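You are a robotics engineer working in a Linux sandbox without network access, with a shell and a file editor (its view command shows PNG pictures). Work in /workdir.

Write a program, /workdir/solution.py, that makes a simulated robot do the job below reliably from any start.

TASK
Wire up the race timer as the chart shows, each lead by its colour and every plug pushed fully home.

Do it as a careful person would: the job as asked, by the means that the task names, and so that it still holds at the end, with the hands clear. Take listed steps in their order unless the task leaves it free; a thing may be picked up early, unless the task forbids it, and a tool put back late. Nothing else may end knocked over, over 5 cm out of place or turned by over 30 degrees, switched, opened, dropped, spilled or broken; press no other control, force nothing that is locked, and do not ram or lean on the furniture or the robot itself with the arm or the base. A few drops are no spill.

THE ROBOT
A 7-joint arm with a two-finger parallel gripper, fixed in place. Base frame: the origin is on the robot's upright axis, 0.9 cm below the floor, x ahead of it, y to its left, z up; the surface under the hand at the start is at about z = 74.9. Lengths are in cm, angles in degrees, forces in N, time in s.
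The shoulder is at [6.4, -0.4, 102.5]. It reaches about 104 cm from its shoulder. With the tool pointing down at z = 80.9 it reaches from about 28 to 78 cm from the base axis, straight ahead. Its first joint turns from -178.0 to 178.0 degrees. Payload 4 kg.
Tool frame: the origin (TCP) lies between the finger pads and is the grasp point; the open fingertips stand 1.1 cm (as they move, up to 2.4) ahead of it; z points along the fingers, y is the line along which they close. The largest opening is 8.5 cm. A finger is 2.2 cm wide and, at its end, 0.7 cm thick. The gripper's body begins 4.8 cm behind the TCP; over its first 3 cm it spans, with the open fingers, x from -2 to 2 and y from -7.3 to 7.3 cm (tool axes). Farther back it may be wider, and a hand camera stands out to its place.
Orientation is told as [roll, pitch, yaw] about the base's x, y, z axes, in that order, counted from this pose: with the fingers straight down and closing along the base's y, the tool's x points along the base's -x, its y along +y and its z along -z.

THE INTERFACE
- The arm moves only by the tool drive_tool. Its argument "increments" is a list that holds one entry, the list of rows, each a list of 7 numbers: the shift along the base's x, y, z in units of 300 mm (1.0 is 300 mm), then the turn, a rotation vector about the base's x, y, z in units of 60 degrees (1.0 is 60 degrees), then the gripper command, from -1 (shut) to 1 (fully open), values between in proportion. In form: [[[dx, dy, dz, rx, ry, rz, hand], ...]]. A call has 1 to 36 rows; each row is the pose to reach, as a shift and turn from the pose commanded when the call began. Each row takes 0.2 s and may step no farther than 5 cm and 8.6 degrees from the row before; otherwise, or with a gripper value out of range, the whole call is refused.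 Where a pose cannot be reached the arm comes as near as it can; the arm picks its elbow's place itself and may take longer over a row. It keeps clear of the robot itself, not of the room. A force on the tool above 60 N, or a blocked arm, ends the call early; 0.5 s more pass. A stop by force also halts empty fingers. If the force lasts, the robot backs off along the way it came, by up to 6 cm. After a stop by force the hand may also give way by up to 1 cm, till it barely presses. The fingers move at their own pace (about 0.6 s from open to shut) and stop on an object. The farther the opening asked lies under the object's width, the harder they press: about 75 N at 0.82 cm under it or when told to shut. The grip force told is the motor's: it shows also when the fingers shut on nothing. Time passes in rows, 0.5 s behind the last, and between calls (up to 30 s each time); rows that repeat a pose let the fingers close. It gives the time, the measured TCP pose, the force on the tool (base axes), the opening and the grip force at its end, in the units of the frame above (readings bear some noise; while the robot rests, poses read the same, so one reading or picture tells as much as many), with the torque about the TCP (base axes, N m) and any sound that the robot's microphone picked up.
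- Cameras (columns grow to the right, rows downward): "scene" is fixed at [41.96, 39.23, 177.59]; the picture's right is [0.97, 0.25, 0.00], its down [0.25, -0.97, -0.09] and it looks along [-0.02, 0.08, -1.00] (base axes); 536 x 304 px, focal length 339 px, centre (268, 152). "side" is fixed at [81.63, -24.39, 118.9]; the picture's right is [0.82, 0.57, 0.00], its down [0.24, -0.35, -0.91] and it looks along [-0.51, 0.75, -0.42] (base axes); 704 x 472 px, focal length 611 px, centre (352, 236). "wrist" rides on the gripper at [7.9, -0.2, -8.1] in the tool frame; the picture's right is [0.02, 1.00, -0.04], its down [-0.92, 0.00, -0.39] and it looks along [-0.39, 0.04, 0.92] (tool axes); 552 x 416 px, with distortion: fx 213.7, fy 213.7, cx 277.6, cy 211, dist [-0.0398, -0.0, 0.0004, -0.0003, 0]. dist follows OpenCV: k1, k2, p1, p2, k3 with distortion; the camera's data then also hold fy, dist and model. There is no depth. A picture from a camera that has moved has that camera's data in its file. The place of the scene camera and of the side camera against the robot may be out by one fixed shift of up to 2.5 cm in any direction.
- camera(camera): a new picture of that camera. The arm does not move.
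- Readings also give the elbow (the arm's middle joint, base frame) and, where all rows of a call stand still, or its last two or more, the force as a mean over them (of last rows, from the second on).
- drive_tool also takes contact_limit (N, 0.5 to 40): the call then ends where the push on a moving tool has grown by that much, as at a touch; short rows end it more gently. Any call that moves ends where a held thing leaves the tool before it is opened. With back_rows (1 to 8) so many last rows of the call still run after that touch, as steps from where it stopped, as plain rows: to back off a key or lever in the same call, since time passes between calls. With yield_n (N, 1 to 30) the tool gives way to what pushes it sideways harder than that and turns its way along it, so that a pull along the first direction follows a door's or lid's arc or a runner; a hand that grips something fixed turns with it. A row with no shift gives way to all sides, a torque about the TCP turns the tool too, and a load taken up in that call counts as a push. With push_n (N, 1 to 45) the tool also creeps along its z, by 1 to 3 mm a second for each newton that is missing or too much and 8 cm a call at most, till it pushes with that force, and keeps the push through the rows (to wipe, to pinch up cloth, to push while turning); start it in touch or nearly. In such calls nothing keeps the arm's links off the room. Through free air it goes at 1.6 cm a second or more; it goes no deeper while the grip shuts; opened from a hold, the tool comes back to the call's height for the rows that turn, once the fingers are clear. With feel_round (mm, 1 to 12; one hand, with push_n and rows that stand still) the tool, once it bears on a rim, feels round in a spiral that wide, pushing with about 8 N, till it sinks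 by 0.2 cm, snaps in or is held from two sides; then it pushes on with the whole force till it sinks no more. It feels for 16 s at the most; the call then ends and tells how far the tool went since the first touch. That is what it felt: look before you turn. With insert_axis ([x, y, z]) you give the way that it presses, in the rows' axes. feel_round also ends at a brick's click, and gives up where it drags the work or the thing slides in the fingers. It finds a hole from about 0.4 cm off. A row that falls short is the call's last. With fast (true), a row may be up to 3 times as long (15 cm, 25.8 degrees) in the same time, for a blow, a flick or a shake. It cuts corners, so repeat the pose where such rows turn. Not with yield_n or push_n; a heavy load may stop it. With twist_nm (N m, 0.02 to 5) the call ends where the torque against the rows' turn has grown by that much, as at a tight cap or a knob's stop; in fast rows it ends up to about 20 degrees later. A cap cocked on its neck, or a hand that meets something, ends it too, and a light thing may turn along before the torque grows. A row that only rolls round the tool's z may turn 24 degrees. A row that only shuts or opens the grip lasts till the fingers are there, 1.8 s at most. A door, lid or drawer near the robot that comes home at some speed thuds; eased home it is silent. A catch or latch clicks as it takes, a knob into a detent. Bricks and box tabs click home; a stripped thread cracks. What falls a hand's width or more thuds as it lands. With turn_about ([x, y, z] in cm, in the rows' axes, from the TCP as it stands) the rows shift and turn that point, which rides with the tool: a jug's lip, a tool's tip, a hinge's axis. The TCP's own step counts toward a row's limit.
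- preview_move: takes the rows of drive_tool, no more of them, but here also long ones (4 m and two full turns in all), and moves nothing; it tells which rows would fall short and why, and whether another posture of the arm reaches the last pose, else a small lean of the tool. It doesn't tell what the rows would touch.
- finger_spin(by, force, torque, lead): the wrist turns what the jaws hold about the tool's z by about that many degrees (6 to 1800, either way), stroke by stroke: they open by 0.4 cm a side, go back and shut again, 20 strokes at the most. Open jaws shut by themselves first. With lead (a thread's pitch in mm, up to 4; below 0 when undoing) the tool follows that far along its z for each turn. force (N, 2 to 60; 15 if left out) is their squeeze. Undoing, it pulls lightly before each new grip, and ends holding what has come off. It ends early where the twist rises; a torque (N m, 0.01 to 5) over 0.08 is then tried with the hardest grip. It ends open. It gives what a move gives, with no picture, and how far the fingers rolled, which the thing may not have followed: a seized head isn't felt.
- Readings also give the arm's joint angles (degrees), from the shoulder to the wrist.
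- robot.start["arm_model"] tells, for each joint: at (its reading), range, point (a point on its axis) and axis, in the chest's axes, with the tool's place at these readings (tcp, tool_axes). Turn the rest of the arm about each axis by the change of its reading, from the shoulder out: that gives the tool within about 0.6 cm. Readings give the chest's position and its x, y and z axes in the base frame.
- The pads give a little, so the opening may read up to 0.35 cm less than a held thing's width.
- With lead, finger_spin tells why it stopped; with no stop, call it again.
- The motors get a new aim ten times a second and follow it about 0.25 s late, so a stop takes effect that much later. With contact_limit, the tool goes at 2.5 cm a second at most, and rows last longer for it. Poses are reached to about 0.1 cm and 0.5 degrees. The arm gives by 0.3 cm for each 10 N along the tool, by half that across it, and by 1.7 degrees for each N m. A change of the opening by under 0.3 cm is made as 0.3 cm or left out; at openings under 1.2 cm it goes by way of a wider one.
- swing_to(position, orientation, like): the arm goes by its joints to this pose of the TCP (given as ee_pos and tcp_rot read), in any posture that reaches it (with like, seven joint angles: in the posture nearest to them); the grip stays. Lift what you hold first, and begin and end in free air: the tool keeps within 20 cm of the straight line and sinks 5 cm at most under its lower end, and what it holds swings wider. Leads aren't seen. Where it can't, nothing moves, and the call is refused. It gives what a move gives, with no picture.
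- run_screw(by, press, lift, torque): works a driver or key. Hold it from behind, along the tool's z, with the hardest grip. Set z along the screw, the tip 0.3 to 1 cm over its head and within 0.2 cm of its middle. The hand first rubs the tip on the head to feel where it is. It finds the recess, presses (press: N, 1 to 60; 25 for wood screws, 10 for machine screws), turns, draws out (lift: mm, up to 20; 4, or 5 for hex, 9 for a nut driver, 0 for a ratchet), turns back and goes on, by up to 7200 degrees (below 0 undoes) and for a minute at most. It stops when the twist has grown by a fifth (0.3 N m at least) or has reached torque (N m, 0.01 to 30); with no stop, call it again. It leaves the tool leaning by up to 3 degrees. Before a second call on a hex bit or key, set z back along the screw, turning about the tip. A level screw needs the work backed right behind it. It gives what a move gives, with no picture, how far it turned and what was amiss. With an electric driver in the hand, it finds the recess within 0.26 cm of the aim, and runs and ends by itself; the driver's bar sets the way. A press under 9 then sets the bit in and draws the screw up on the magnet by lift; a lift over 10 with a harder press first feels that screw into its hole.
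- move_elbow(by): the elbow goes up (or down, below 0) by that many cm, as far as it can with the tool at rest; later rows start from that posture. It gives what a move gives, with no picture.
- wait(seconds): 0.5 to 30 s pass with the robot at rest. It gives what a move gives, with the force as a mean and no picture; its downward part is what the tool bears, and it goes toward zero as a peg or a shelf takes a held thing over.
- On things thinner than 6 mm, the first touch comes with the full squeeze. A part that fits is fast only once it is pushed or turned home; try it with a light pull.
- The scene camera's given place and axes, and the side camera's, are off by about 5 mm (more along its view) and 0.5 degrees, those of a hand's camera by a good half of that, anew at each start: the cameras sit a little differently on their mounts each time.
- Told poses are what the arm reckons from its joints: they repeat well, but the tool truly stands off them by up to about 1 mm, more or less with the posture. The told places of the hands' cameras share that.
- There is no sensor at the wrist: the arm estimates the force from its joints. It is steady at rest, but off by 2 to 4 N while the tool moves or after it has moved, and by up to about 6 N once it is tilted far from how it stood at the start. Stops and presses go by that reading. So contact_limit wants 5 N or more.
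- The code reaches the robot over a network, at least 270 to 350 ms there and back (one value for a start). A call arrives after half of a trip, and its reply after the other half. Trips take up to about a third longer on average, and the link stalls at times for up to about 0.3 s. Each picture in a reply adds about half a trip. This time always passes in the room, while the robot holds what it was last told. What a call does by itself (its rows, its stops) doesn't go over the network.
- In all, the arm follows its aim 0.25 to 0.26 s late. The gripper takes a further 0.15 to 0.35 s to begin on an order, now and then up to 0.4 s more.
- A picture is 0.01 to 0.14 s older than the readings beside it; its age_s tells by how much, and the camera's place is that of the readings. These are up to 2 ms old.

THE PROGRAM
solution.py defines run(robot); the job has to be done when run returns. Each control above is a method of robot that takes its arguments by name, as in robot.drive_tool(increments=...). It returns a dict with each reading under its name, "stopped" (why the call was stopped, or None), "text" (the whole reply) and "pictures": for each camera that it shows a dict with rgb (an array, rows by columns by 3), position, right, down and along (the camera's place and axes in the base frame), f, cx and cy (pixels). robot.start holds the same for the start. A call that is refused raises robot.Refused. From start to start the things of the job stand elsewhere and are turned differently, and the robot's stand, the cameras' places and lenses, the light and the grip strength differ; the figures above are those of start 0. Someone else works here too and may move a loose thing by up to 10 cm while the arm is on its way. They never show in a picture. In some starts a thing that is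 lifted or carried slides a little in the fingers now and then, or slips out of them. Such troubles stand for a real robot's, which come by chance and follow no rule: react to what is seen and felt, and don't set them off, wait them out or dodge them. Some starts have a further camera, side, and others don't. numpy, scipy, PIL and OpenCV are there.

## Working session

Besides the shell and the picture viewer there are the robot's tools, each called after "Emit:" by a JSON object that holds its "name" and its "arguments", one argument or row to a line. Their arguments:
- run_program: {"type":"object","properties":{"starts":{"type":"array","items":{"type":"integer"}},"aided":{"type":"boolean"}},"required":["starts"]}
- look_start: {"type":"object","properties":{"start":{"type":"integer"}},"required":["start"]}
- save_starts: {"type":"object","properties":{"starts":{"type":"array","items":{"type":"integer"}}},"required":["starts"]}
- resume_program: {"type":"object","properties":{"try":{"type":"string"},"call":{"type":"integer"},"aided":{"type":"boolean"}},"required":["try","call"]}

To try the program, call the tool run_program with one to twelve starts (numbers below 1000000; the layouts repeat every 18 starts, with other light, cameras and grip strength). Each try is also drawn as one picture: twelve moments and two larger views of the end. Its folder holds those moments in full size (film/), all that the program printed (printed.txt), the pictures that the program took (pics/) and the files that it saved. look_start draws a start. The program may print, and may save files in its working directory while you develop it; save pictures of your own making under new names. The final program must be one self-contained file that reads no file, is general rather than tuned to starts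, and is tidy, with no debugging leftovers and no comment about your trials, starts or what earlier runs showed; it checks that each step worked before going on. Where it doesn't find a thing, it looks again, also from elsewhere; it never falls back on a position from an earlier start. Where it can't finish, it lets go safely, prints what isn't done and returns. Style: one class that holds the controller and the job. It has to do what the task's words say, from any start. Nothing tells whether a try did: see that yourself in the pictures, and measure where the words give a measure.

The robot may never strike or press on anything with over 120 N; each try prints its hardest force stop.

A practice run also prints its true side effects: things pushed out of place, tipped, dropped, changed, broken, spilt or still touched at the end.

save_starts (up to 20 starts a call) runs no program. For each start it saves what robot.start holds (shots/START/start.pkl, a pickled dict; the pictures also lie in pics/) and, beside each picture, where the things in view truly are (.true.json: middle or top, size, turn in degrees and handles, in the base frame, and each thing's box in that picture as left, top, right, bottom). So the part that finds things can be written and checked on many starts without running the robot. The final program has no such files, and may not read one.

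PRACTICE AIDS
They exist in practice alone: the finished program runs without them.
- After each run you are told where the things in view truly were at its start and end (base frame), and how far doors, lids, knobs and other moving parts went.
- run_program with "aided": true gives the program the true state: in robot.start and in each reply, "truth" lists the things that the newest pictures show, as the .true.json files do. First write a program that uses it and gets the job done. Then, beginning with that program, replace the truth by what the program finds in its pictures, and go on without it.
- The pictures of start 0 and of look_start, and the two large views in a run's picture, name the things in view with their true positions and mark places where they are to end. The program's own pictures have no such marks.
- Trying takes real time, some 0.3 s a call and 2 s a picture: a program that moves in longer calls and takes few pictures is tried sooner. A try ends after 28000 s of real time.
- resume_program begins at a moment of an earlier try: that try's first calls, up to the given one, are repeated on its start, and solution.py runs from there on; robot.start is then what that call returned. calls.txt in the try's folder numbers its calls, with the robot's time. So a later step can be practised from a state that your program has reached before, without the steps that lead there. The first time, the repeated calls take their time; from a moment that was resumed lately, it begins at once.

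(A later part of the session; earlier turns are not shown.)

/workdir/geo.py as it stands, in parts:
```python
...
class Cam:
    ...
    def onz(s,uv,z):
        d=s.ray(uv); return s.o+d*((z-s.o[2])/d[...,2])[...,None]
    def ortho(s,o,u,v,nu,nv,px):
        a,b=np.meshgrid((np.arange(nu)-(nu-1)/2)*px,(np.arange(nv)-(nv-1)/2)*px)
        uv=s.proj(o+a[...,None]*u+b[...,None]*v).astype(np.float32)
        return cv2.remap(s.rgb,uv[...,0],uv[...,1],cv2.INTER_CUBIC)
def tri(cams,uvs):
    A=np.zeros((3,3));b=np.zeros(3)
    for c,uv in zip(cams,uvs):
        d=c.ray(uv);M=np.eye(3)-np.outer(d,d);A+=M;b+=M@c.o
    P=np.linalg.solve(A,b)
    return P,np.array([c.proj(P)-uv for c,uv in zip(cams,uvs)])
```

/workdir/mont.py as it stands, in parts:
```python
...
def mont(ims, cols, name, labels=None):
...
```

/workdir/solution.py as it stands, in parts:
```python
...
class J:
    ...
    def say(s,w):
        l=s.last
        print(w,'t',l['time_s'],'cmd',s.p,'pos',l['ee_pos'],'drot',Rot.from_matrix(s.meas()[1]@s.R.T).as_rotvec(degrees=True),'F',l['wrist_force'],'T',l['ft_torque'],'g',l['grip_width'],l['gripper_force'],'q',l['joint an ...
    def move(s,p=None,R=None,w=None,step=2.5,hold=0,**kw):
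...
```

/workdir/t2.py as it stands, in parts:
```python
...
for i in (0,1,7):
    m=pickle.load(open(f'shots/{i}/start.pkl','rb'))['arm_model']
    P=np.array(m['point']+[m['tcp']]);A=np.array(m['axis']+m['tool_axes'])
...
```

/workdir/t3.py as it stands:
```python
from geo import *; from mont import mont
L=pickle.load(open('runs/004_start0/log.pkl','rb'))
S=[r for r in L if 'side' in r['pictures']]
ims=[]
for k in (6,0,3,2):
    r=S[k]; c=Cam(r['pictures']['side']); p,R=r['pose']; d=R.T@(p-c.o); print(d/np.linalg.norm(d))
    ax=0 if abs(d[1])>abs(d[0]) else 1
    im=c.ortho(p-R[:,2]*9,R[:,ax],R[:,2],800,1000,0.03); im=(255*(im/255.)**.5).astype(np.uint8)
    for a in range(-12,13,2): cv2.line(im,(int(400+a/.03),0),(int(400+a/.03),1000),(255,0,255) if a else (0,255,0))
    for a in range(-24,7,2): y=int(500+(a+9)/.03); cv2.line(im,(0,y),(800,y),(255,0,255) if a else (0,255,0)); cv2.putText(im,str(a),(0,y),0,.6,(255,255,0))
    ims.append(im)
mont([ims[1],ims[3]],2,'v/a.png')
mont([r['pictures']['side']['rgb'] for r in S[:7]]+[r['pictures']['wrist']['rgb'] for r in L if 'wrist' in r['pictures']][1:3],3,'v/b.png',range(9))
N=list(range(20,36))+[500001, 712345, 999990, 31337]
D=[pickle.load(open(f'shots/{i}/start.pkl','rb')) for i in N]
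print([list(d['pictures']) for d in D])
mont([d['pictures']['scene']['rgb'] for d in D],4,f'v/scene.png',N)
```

View /workdir/v/b.png

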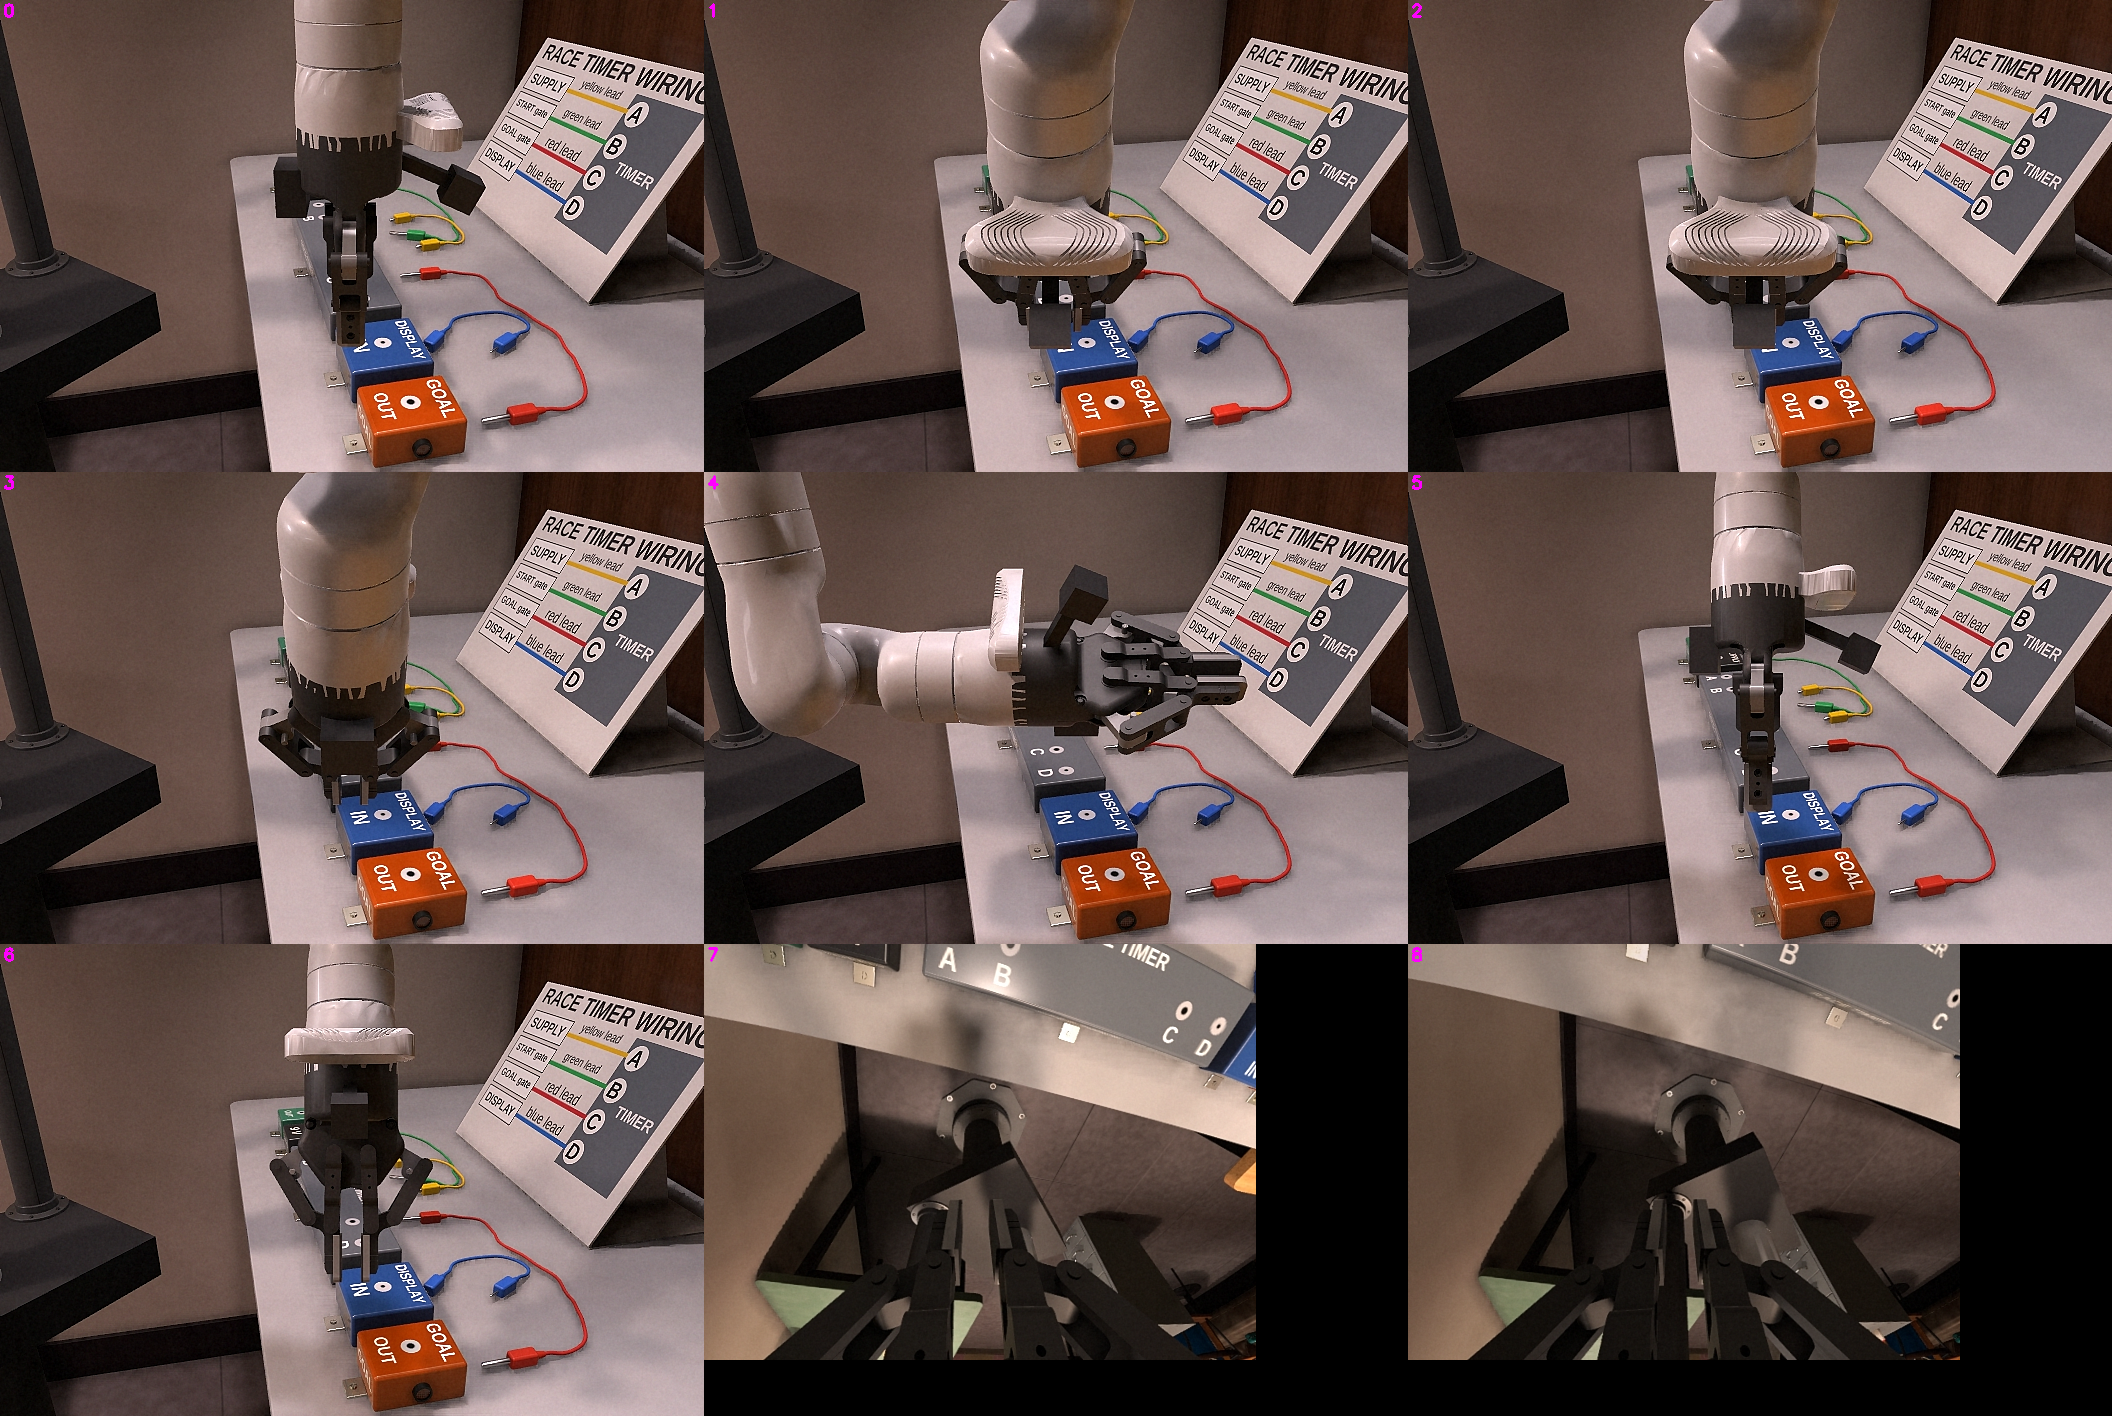

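View /workdir/v/scene.png

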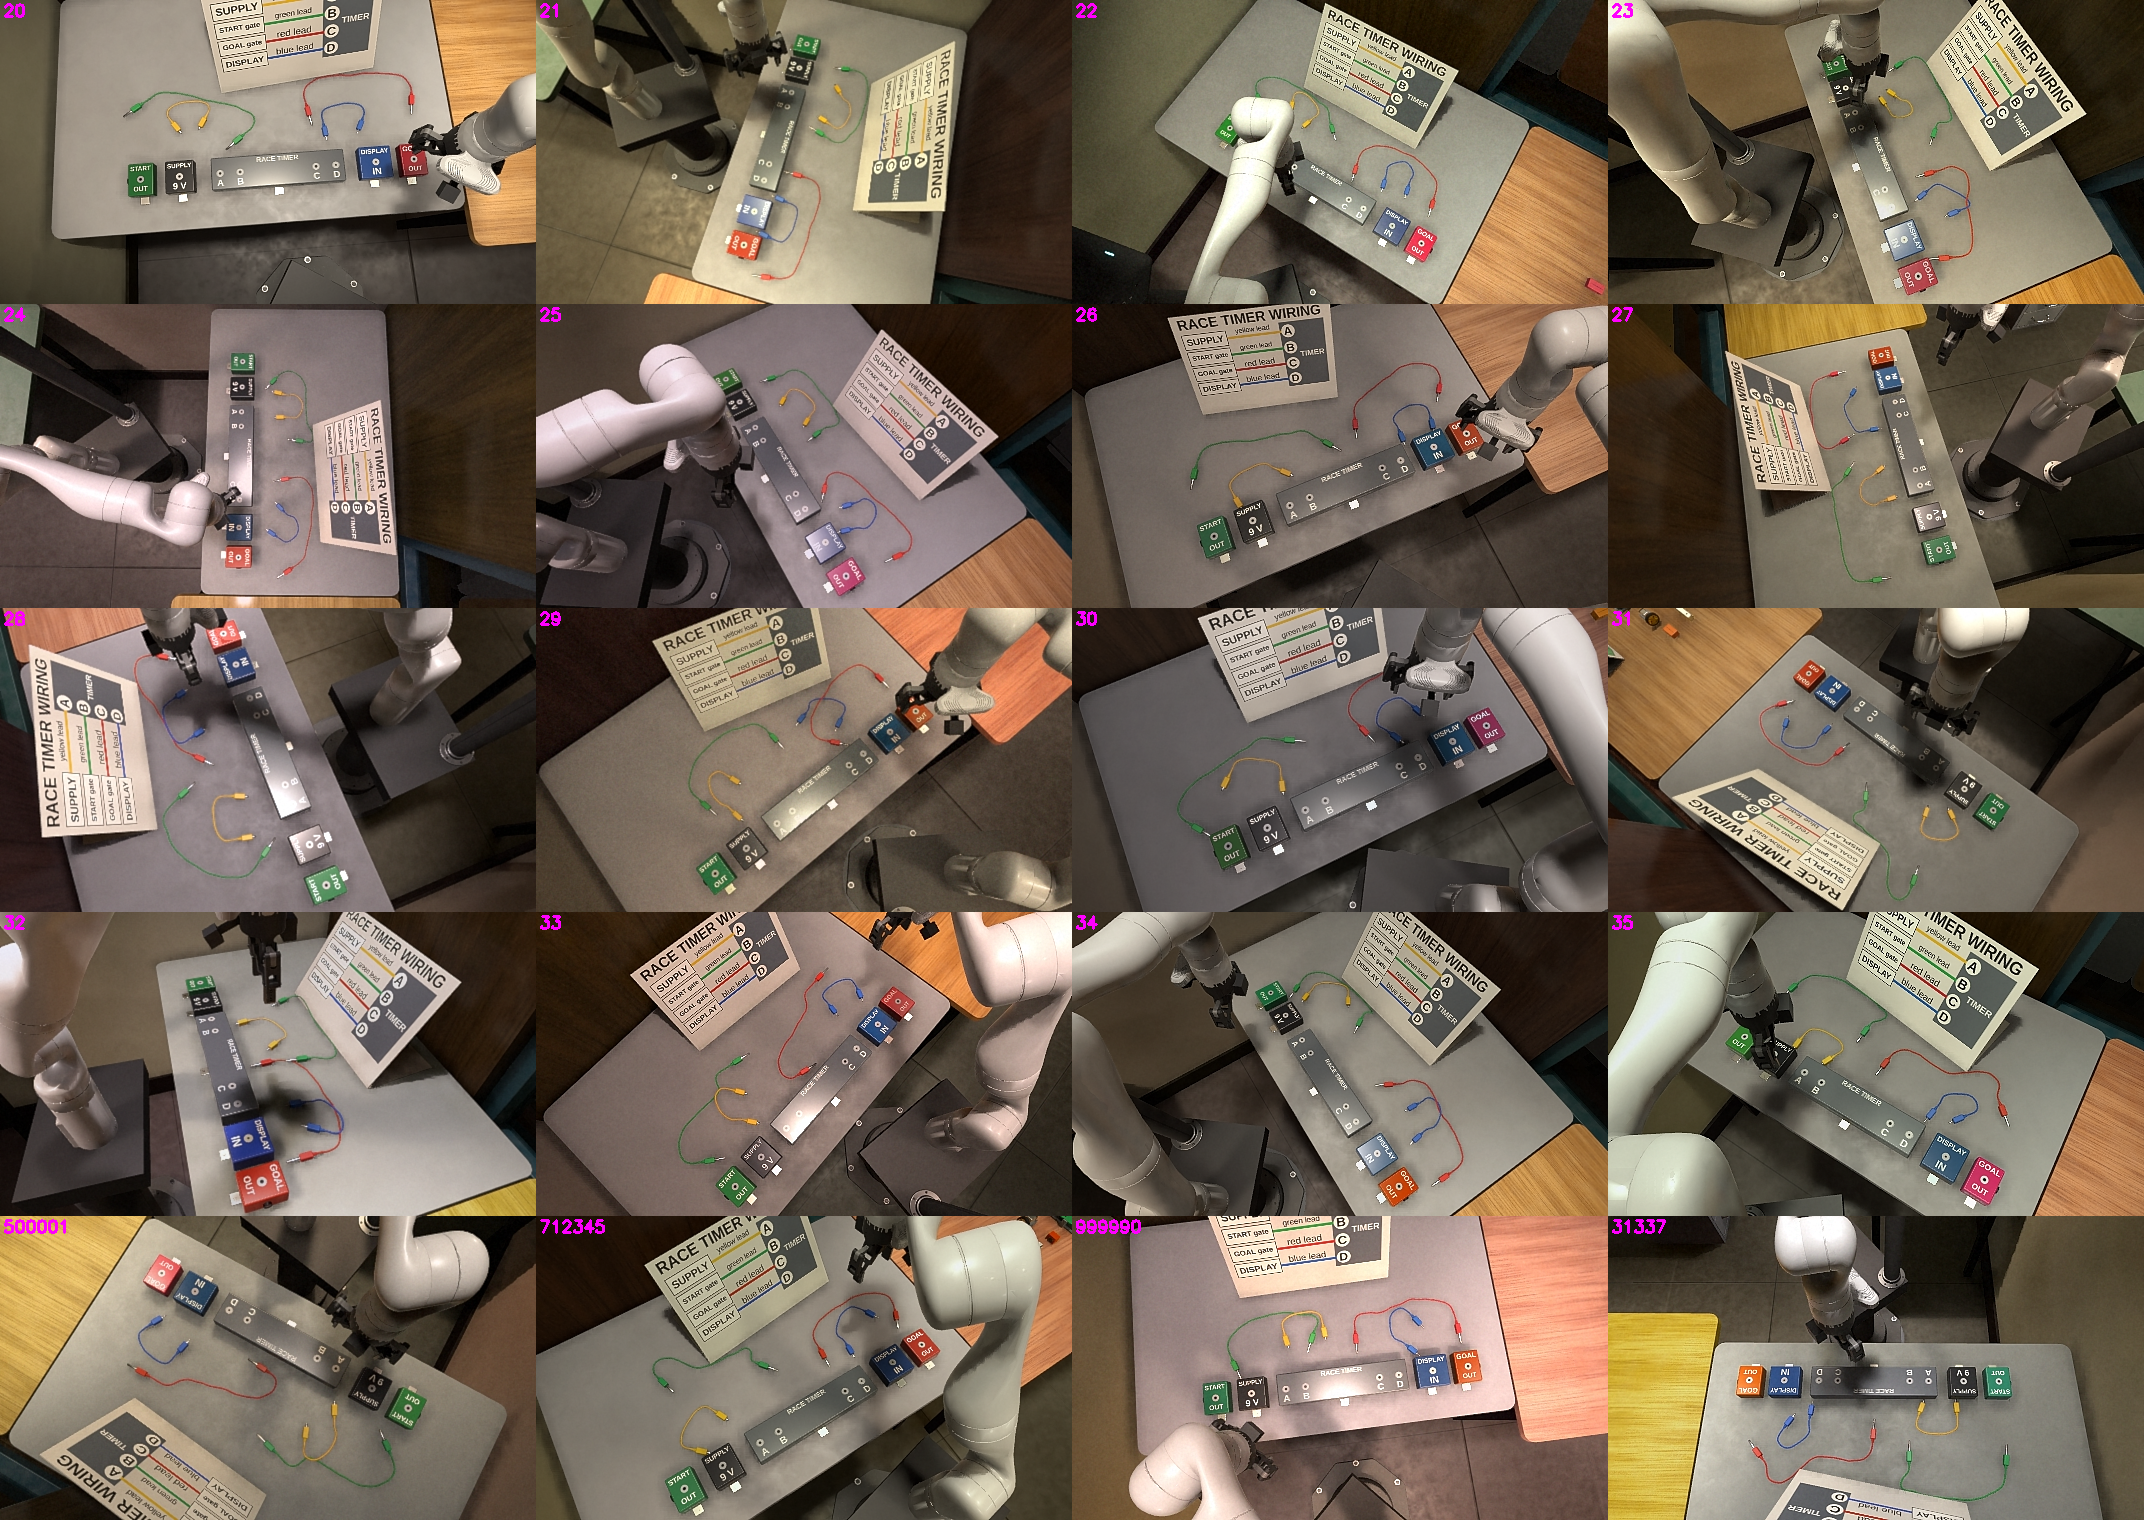

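```bash
cd /workdir; sed -i 's/for k in (6,0,3,2)/for k in (6,5)/; s/mont(\[ims\[1\],ims\[3\]\]/mont(ims/' t3.py; python3 t3.py >/dev/null; cat > t4.py <<'E'
from geo import *; from mont import mont
np.set_printoptions(precision=2,suppress=True,linewidth=200)
L=pickle.load(open('runs/004_start0/log.pkl','rb'))
W=[Cam(r['pictures']['wrist']) for r in L if 'wrist' in r['pictures']]
print('pole',tri(W[1:3],[(929-704,1213-944),(1670-1408,1205-944)]))
print('plate corner',tri(W[1:3],[(1015-704,1160-944),(1762-1408,1148-944)]))
print('plate corner',tri(W[1:3],[(909-704,1203-944),(1646-1408,1198-944)]))
d=pickle.load(open('shots/1/start.pkl','rb'))['pictures']
c=[Cam(d['side']),Cam(d['scene'])]
print('BL',c[0].onz((1122-704,192),74),c[1].onz((783-536,58),74),'BR',c[0].onz((1259-704,290),74),c[1].onz((909-536,151),74),'TR',tri(c,[(1373-704,94),(957-536,63)]))
BL=c[0].onz((1122-704,192),74);BR=c[0].onz((1259-704,290),74);u=(BR-BL)/np.linalg.norm(BR-BL);n=np.array([-u[1],u[0],0])
ims=[]
for t in (58,60,62,64):
    w=n*np.cos(np.radians(t))+np.array([0,0,1])*np.sin(np.radians(t))
    im=c[0].ortho((BL+BR)/2+w*16,u,-w,1000,800,0.05)
    for a in range(0,1000,100): cv2.line(im,(a,0),(a,800),(255,0,255))
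    for a in range(20,800,100): cv2.line(im,(0,a),(1000,a),(255,0,255))
    ims.append(im)
mont(ims,2,'v/b.png')
E
python3 t4.py
```

```text
pole (array([-4.73, 18.64, 75.77]), array([[ 0.,  0.],
       [-0., -0.]]))
plate corner (array([16.09, 20.82, 74.  ]), array([[-0.33, -1.12],
       [ 0.34,  1.13]]))
plate corner (array([-10.55,  19.65,  71.26]), array([[ 0.11,  1.24],
       [-0.13, -1.27]]))
BL [20.55 82.14 74.  ] [21.7  80.79 74.  ] BR [58.38 54.63 74.  ] [65.04 51.81 74.  ] TR (array([ 67.38,  62.75, 103.86]), array([[ 1.1 , -0.44],
       [-0.63,  0.2 ]]))
```

View /workdir/v/a.png

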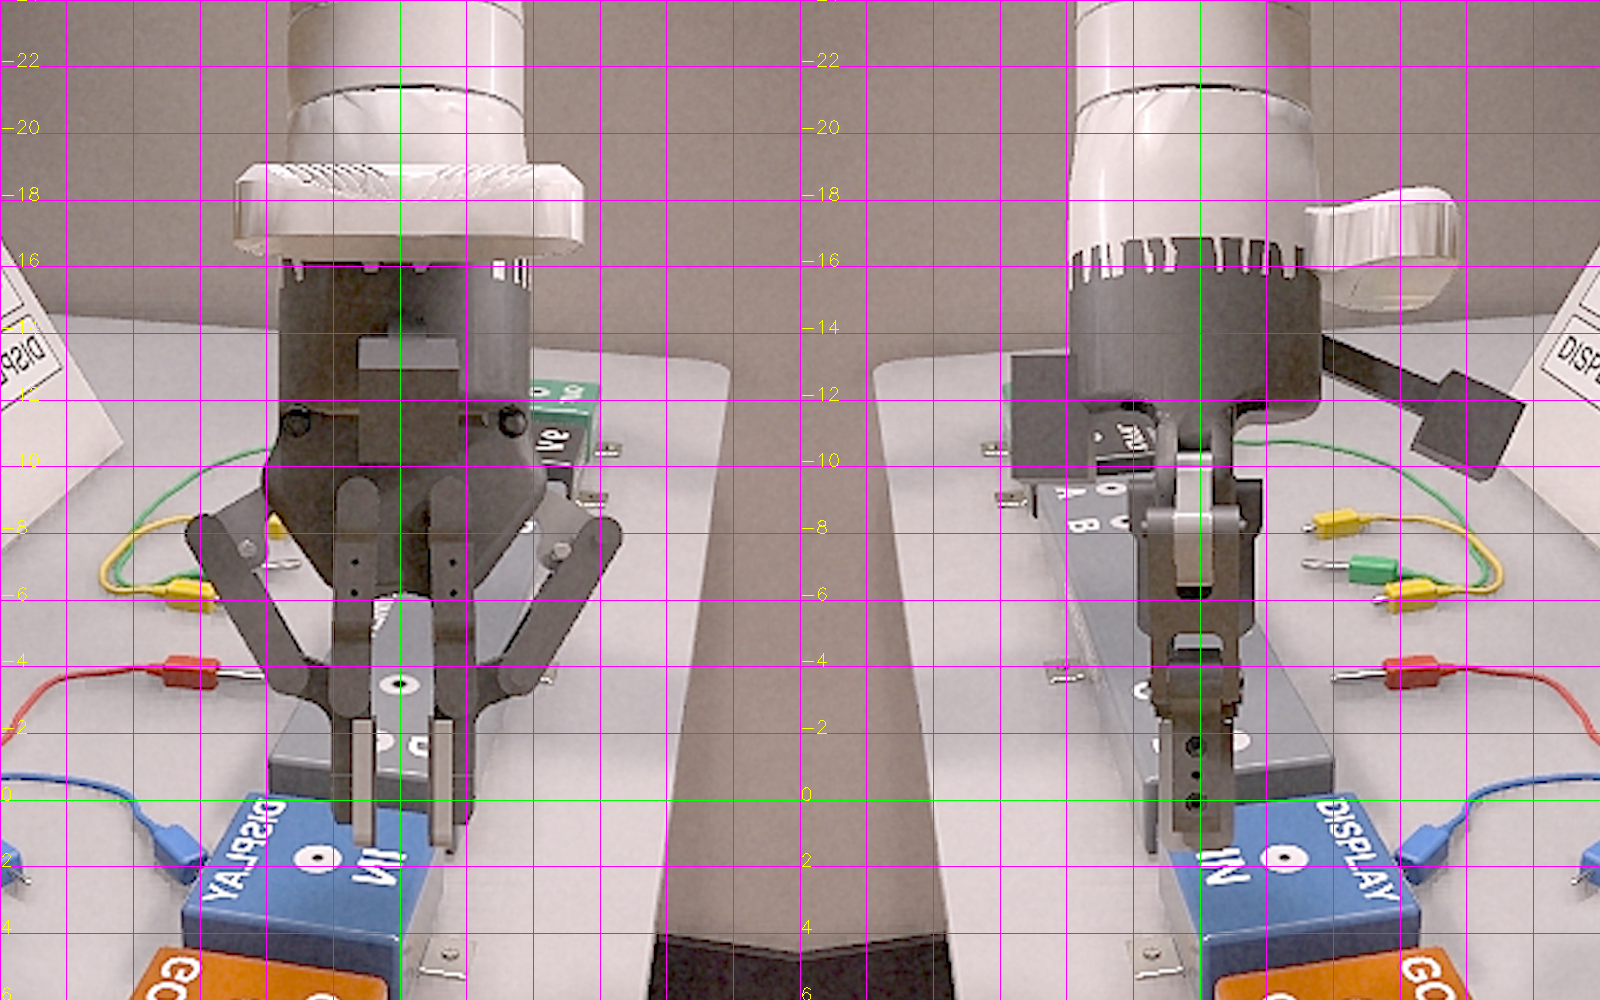

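View /workdir/v/b.png

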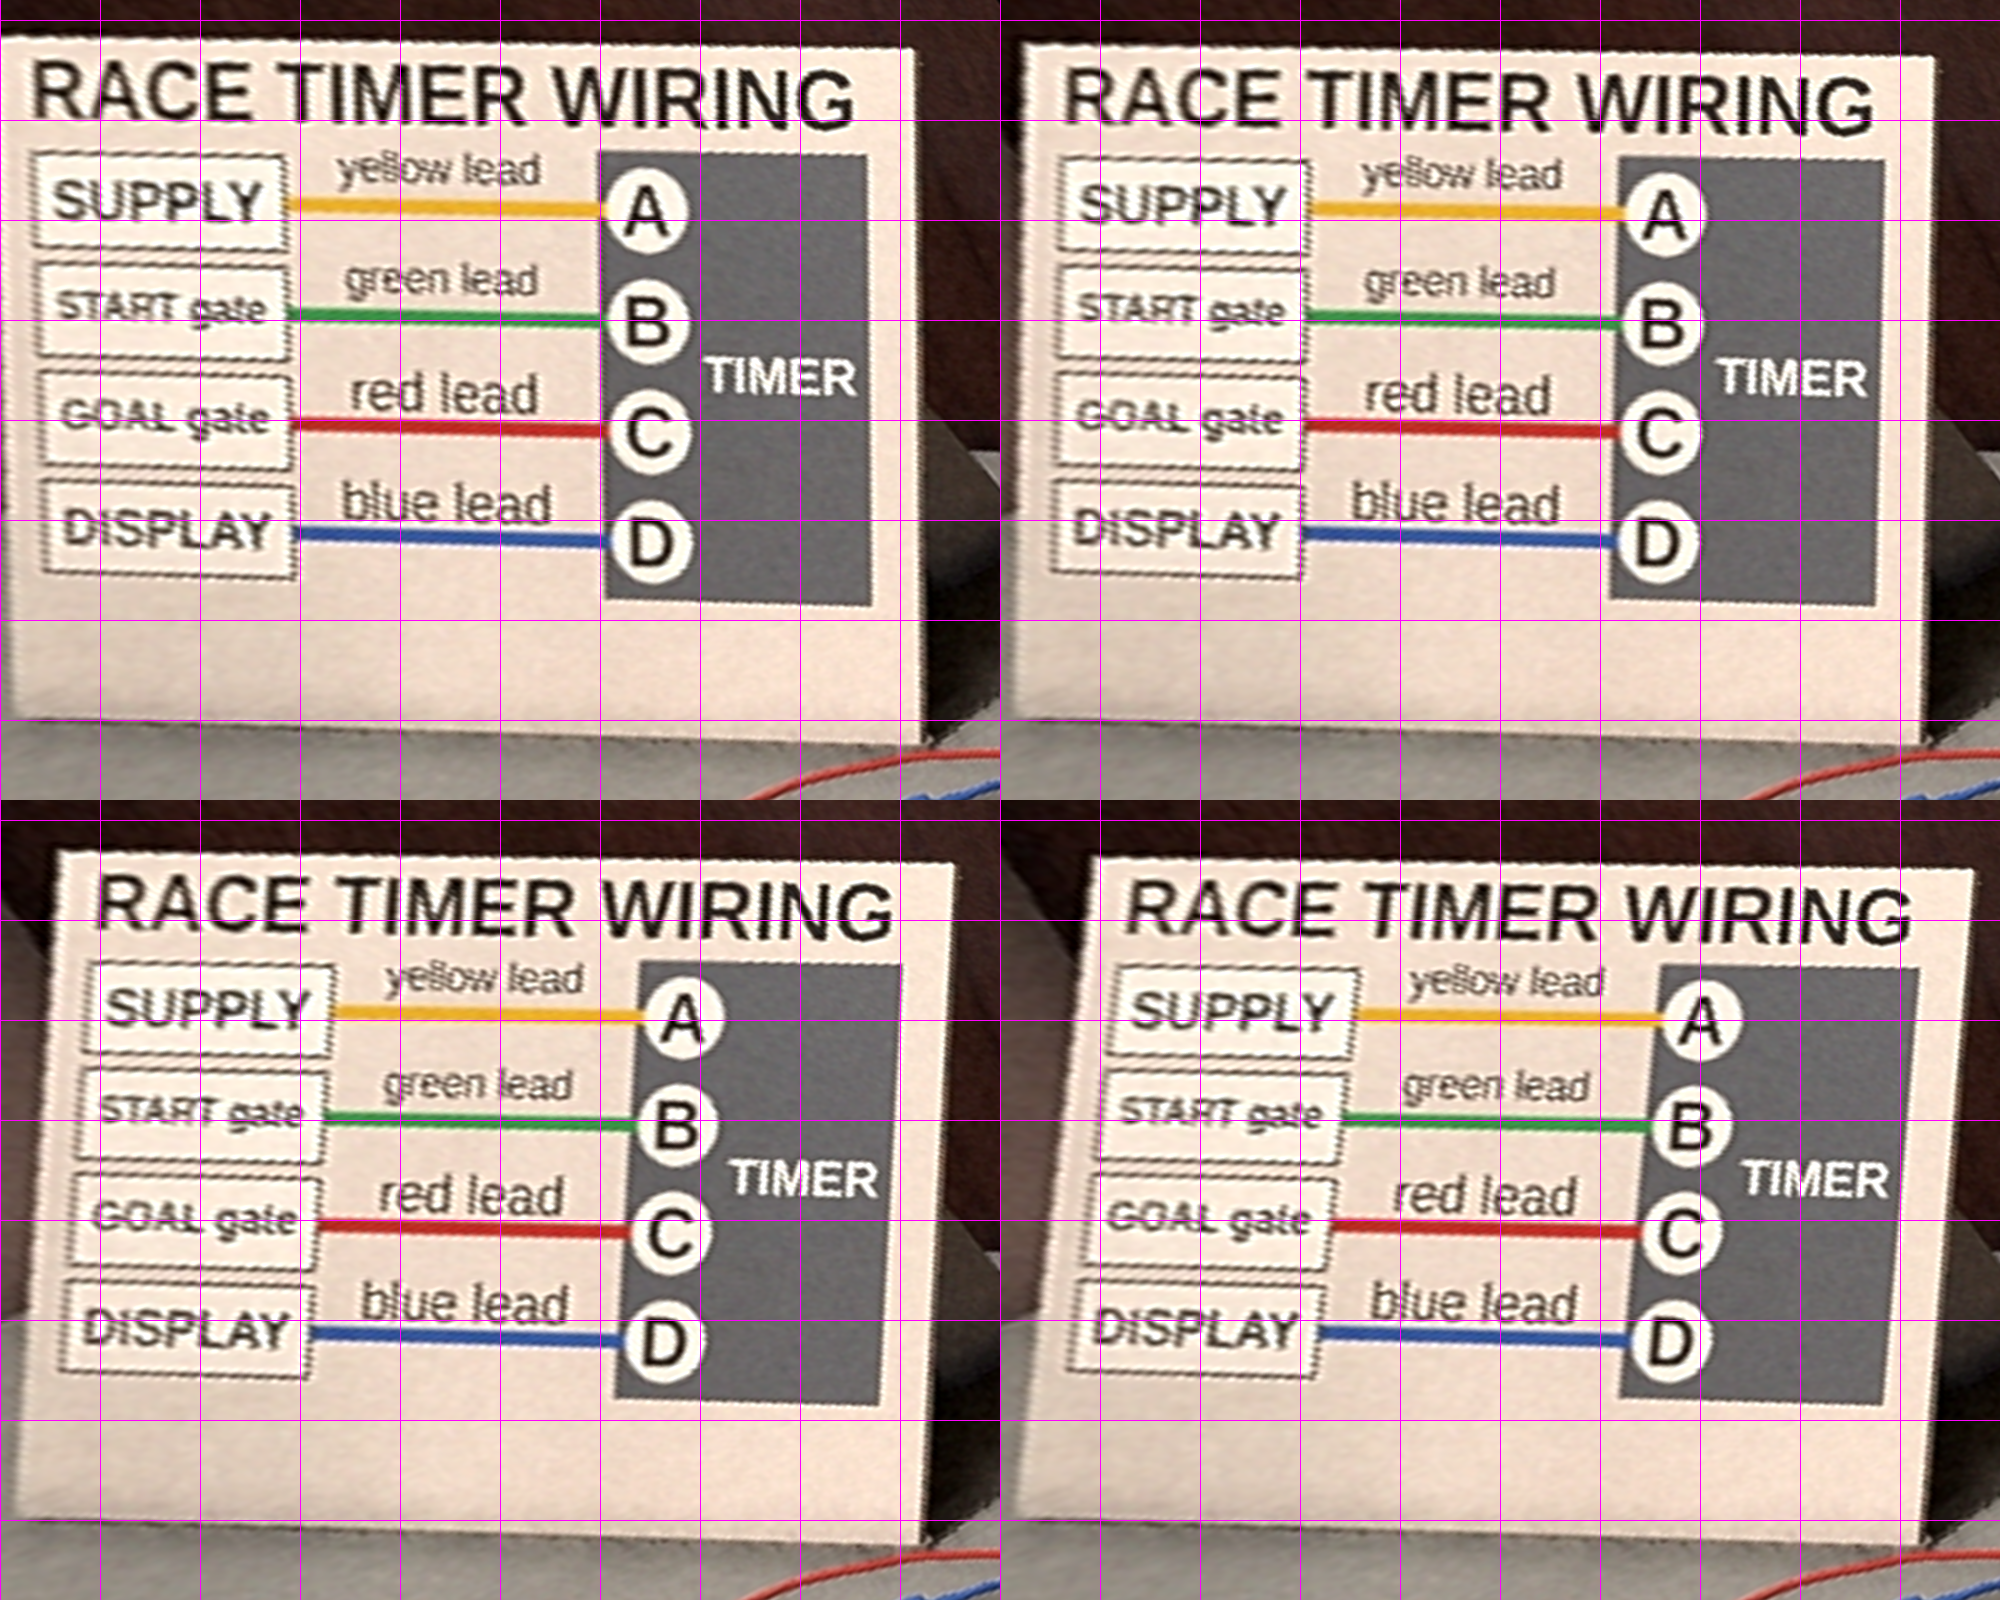

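```bash
cd /workdir; mkdir -p src; cat > src/a_head.py <<'E'
"""Wires up the race timer: each lead goes from its unit to the timer socket that the chart gives it.

Lengths are in cm and angles in degrees. A pose is a position and a matrix whose columns are its axes.
A plug's origin is the middle of its body and its z axis points along its pin.
"""
from itertools import combinations, product
from types import SimpleNamespace as Record

import cv2
import numpy as np
from scipy import ndimage
from scipy.optimize import least_squares
from scipy.spatial import cKDTree
from scipy.spatial.transform import Rotation

UP = np.array([0.0, 0.0, 1.0])
TOOL_DOWN = np.diag([-1.0, 1.0, -1.0])

# The row of units: sockets and housings along it, counted from the timer's middle toward the START gate.
SOCKETS = {"GOAL": -35.5, "DISPLAY": -25.47, "D": -15.86, "C": -10.4,
           "B": 10.4, "A": 15.86, "SUPPLY": 25.47, "START": 35.5}
HOUSINGS = [(-35.5, 3.35, "red"), (-25.47, 4.35, "blue"), (0.0, 18.3, None), (25.47, 3.8, None), (35.5, 3.35, "green")]
HOUSING_HALF_DEPTH, HOUSING_HEIGHT, RING_RADIUS = 4.37, 4.5, 0.97
ROUGH_BENCH_HEIGHT = 74.9

# The chart: its lines from the top down, each with its height on the board, its unit and its timer socket.
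CHART_LINES = [(24.6, "SUPPLY", "A"), (19.4, "START", "B"), (14.2, "GOAL", "C"), (9.0, "DISPLAY", "D")]
CHART_HALF_WIDTH, CHART_HEIGHT, CHART_SLOPE = 22.0, 32.0, 60.0

# The leads: range of hue, pin length and pin radius by colour, and the plug body that they share.
HUES = {"red": (-35, 20), "yellow": (30, 72), "green": (95, 175), "blue": (195, 255)}
PINS = {"red": (3.0, 0.32), "yellow": (1.0, 0.27), "green": (3.0, 0.32), "blue": (1.5, 0.18)}
BODY_HALF = np.array([0.725, 0.725, 1.5])
BODY_ROUNDING, SLEEVE_LENGTH, CORD_RADIUS = 0.17, 0.85, 0.19

# The robot's own stand: the arm's column and the camera post, as (x, y, radius, top).
STAND_POSTS = [(6.0, 0.0, 7.0, 108.0), (-5.0, 18.5, 6.0, 200.0)]
FINGER_TIP, FINGER_HALF_WIDTH = 2.38, 1.1


class RaceTimerJob:
    """The controller and the job."""

    def __init__(self, robot):
        self.robot = robot
        self.random = np.random.default_rng(0)
        self.reading = robot.start
        self.aim_position, self.aim_axes = self.measured_pose()
        self.opening = min(float(robot.start["grip_width"]), 8.5)
        self.read_arm_model()
        self.read_hand_camera()
        self.bench = ROUGH_BENCH_HEIGHT
        self.row = None
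        self.chart = None
        self.sockets = {}
        self.wiring = {}
        self.lead_points = {colour: np.zeros((0, 3)) for colour in HUES}

    # ------------------------------------------------------------------ geometry

    @staticmethod
    def unit(vectors):
        return vectors / np.maximum(np.linalg.norm(vectors, axis=-1, keepdims=True), 1e-9)

    @staticmethod
    def level(azimuth):
        """The level direction with this azimuth."""
        angle = np.radians(azimuth)
        return np.stack([np.cos(angle), np.sin(angle), np.zeros_like(angle)], -1)

    @staticmethod
    def azimuth(vectors):
        return np.degrees(np.arctan2(vectors[..., 1], vectors[..., 0]))

    @staticmethod
    def wrap(angle):
        return (angle + 180.0) % 360.0 - 180.0

    @staticmethod
    def turn(axis, angle):
        """Rotation matrices about the coordinate axis with this index."""
        angle = np.radians(angle)
        i, j = (axis + 1) % 3, (axis + 2) % 3
        matrix = np.zeros(np.shape(angle) + (3, 3))
        matrix[..., axis, axis] = 1.0
        matrix[..., i, i] = matrix[..., j, j] = np.cos(angle)
        matrix[..., j, i] = np.sin(angle)
        matrix[..., i, j] = -np.sin(angle)
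        return matrix

    @staticmethod
    def apply(matrices, vectors):
        return np.einsum("...ij,...j->...i", matrices, vectors)

    @staticmethod
    def box_distance(points, half):
        """Signed distance from a box about the origin."""
        over = np.abs(points) - half
        return np.linalg.norm(np.maximum(over, 0.0), axis=-1) + np.minimum(over.max(-1), 0.0)

    def leaning(self, heading, tilt):
        """Tool axes with the fingers raised by tilt from straight down toward heading, the camera on that side."""
        return self.turn(2, heading) @ self.turn(1, -np.asarray(tilt, float)) @ np.diag([1.0, -1.0, -1.0])

E
cat > src/b_arm.py <<'E'
    # ------------------------------------------------------------------ kinematics

    def read_arm_model(self):
        """Takes the link lengths from the arm model, by turning every joint back to zero."""
        model = self.robot.start["arm_model"]
        points = np.array(list(model["point"]) + [model["tcp"]], float)
        axes = self.unit(np.array(model["axis"], float))
        for j in range(7):
            back = Rotation.from_rotvec(-np.radians(model["at"][j]) * axes[j]).as_matrix()
            points[j + 1:] = (points[j + 1:] - points[j]) @ back.T + points[j]
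            axes[j + 1:] = axes[j + 1:] @ back.T
        self.shoulder = np.array(self.robot.start["chest position"]) + [points[0, 0], points[0, 1], points[1, 2]]
        self.upper_arm = np.array([0.0, points[2, 1] - points[0, 1], points[3, 2] - points[1, 2]])
        self.forearm = np.array([0.0, points[5, 1] - points[2, 1], points[5, 2] - points[3, 2]])
        self.hand_length = points[7, 2] - points[5, 2]
        self.joint_range = np.array(model["range"], float)

    def forward(self, joints):
        """Tool position, tool axes and elbow for these joint angles."""
        upper = self.turn(2, joints[..., 0]) @ self.turn(1, joints[..., 1])
        lower = upper @ self.turn(2, -joints[..., 2]) @ self.turn(1, joints[..., 3])
        axes = lower @ self.turn(2, -joints[..., 4]) @ self.turn(1, joints[..., 5]) @ self.turn(2, 180 - joints[..., 6])
        elbow = self.shoulder + upper @ self.upper_arm
        return elbow + lower @ self.forearm + axes[..., 2] * self.hand_length, axes, elbow

    def inverse(self, position, axes, swivel, flip):
        """Joint angles for a pose, given the third joint and the sign of the sixth; NaN where out of reach."""
        reach = position - axes[..., 2] * self.hand_length - self.shoulder
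        (_, e, a), (_, f, b) = self.upper_arm, self.forearm
        q3 = np.radians(swivel)
        along, across = 2 * a * b, -2 * e * b * np.sin(q3)
        rest = (reach ** 2).sum(-1) - (a * a + b * b + e * e + f * f + 2 * e * f * np.cos(q3))
        with np.errstate(invalid="ignore"):
            q4 = np.degrees(np.arctan2(across, along) + np.arccos(rest / np.hypot(along, across)))
            bend = self.turn(2, -np.asarray(swivel, float)) @ self.turn(1, q4)
            arm = self.upper_arm + bend @ self.forearm
            q2 = np.degrees(np.arccos(reach[..., 2] / np.hypot(arm[..., 0], arm[..., 2]))
                            - np.arctan2(arm[..., 0], arm[..., 2]))
            q1 = self.wrap(self.azimuth(reach) - self.azimuth(self.apply(self.turn(1, q2), arm)))
            hand = np.swapaxes(self.turn(2, q1) @ self.turn(1, q2) @ bend, -1, -2) @ axes
            q5 = -np.degrees(np.arctan2(flip * hand[..., 1, 2], flip * hand[..., 0, 2]))
            q6 = flip * np.degrees(np.arccos(np.clip(hand[..., 2, 2], -1, 1)))
            q7 = -np.degrees(np.arctan2(-flip * hand[..., 2, 1], flip * hand[..., 2, 0]))
        return np.stack(np.broadcast_arrays(q1, q2, np.asarray(swivel, float), q4, q5, q6, q7), -1)

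    def inverse_near(self, position, axes, near):
        """Joint angles for a pose in the posture that is nearest to the given one."""
        first, second = (self.inverse(position, axes, near[..., 2], flip) for flip in (1, -1))
        nearer = np.abs(first - near).sum(-1) < np.abs(second - near).sum(-1)
        return np.where(nearer[..., None], first, second)

    def joint_room(self, joints):
        """Degrees left to the nearest joint stop; a stretched elbow counts as one."""
        room = np.minimum(joints - self.joint_range[:, 0], self.joint_range[:, 1] - joints).min(-1)
        return np.nan_to_num(np.minimum(room, joints[..., 3] - 12.0), nan=-99.0)

    # ------------------------------------------------------------------ clearance

    def hand_spheres(self, opening):
        """The hand as spheres in the tool frame: x, y, z, radius and the extra room that each should have."""
        inner = opening / 2
        finger = [(x, inner + 0.35, z, 0.35, 0.0) for x in (-0.8, 0.0, 0.8) for z in (2.05, 1.35, 0.5, -0.6)]
        finger += [(x, inner + 0.95, z, 0.45, 0.0) for x in (-0.4, 0.4) for z in (1.3, 0.4, -0.6)]
        finger += [(0.0, inner + 1.2, -2.3, 1.3, 0.1), (0.0, inner + 2.3, -2.7, 1.1, 0.1),
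                   (0.0, inner * 0.6 + 3.9, -4.4, 0.9, 0.2), (0.0, inner * 0.3 + 5.0, -5.7, 0.9, 0.2),
                   (0.0, 5.7, -7.1, 1.4, 0.2), (0.0, inner * 0.6 + 1.2, -5.2, 1.8, 0.2), (0.0, 2.5, -8.0, 2.0, 0.2),
                   (6.2, 3.3, -15.6, 1.6, 0.5), (-4.5, 0.8, -9.5, 1.4, 0.3), (-4.5, 0.8, -11.3, 1.4, 0.3)]
        middle = [(0.0, 0.0, z, 4.0, 0.4) for z in (-12.8, -16.0, -19.5, -23.0)]
        middle += [(0.0, 0.0, -27.0, 5.5, 0.8), (6.2, 0.0, -15.6, 1.6, 0.5), (5.5, 0.0, -11.5, 1.0, 0.3),
                   (*(self.lens_position + [0.5, 0.0, -1.9]), 2.0, 0.4)]
        return np.array(finger + [(x, -y, z, r, room) for x, y, z, r, room in finger] + middle)

    def housing_gap(self, points):
        local = (points - self.row.origin) @ self.row.axes
        return np.min([self.box_distance(local - middle, half) for middle, half, _ in self.row.boxes], 0)

    def chart_gap(self, points):
        """Distance from the chart, taken as a wedge that includes its stand."""
        local = (points - self.chart.origin) @ self.chart.axes
        outside = np.stack([np.abs(local[..., 0]) - self.chart.half_width, local[..., 2],
                            points[..., 2] - self.bench - 29.0], -1)
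        return np.linalg.norm(np.maximum(outside, 0.0), axis=-1) + np.minimum(outside.max(-1), 0.0)

    def solid_gap(self, points):
        """Distance from the units, the chart and the robot's stand."""
        gap = np.full(points.shape[:-1], 99.0)
        for x, y, radius, top in STAND_POSTS:
            gap = np.minimum(gap, np.maximum(np.hypot(points[..., 0] - x, points[..., 1] - y) - radius,
                                             points[..., 2] - top))
        if self.row:
            gap = np.minimum(gap, self.housing_gap(points))
        if self.chart:
            gap = np.minimum(gap, self.chart_gap(points) - 0.8)
        return gap

    def hand_gaps(self, position, axes, opening, leads):
        """The hand's least distance from solid things and from the given points of leads."""
        spheres = self.hand_spheres(opening)
        centres = position[..., None, :] + spheres[:, :3] @ np.swapaxes(axes, -1, -2)
        radii = spheres[:, 3] + spheres[:, 4]
        above = centres[..., 2] - self.bench + np.where(spheres[:, 4] > 0, 0.0, 0.6)
        solid = (np.minimum(self.solid_gap(centres), above) - radii).min(-1)
        return solid, self.lead_gap(centres, radii, leads)

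    @staticmethod
    def lead_gap(centres, radii, leads):
        if len(leads) == 0:
            return np.full(centres.shape[:-2], 9.0)
        distance = cKDTree(leads).query(np.nan_to_num(centres), distance_upper_bound=9.0)[0]
        return np.minimum((distance - radii).min(-1), 9.0)

    def arm_gap(self, joints):
        """The least distance of the arm's links from solid things."""
        position, axes, elbow = self.forward(joints)
        wrist = position - axes[..., 2] * self.hand_length
        centres = np.stack([self.shoulder + (elbow - self.shoulder) * t for t in (0.5, 0.65, 0.8)]
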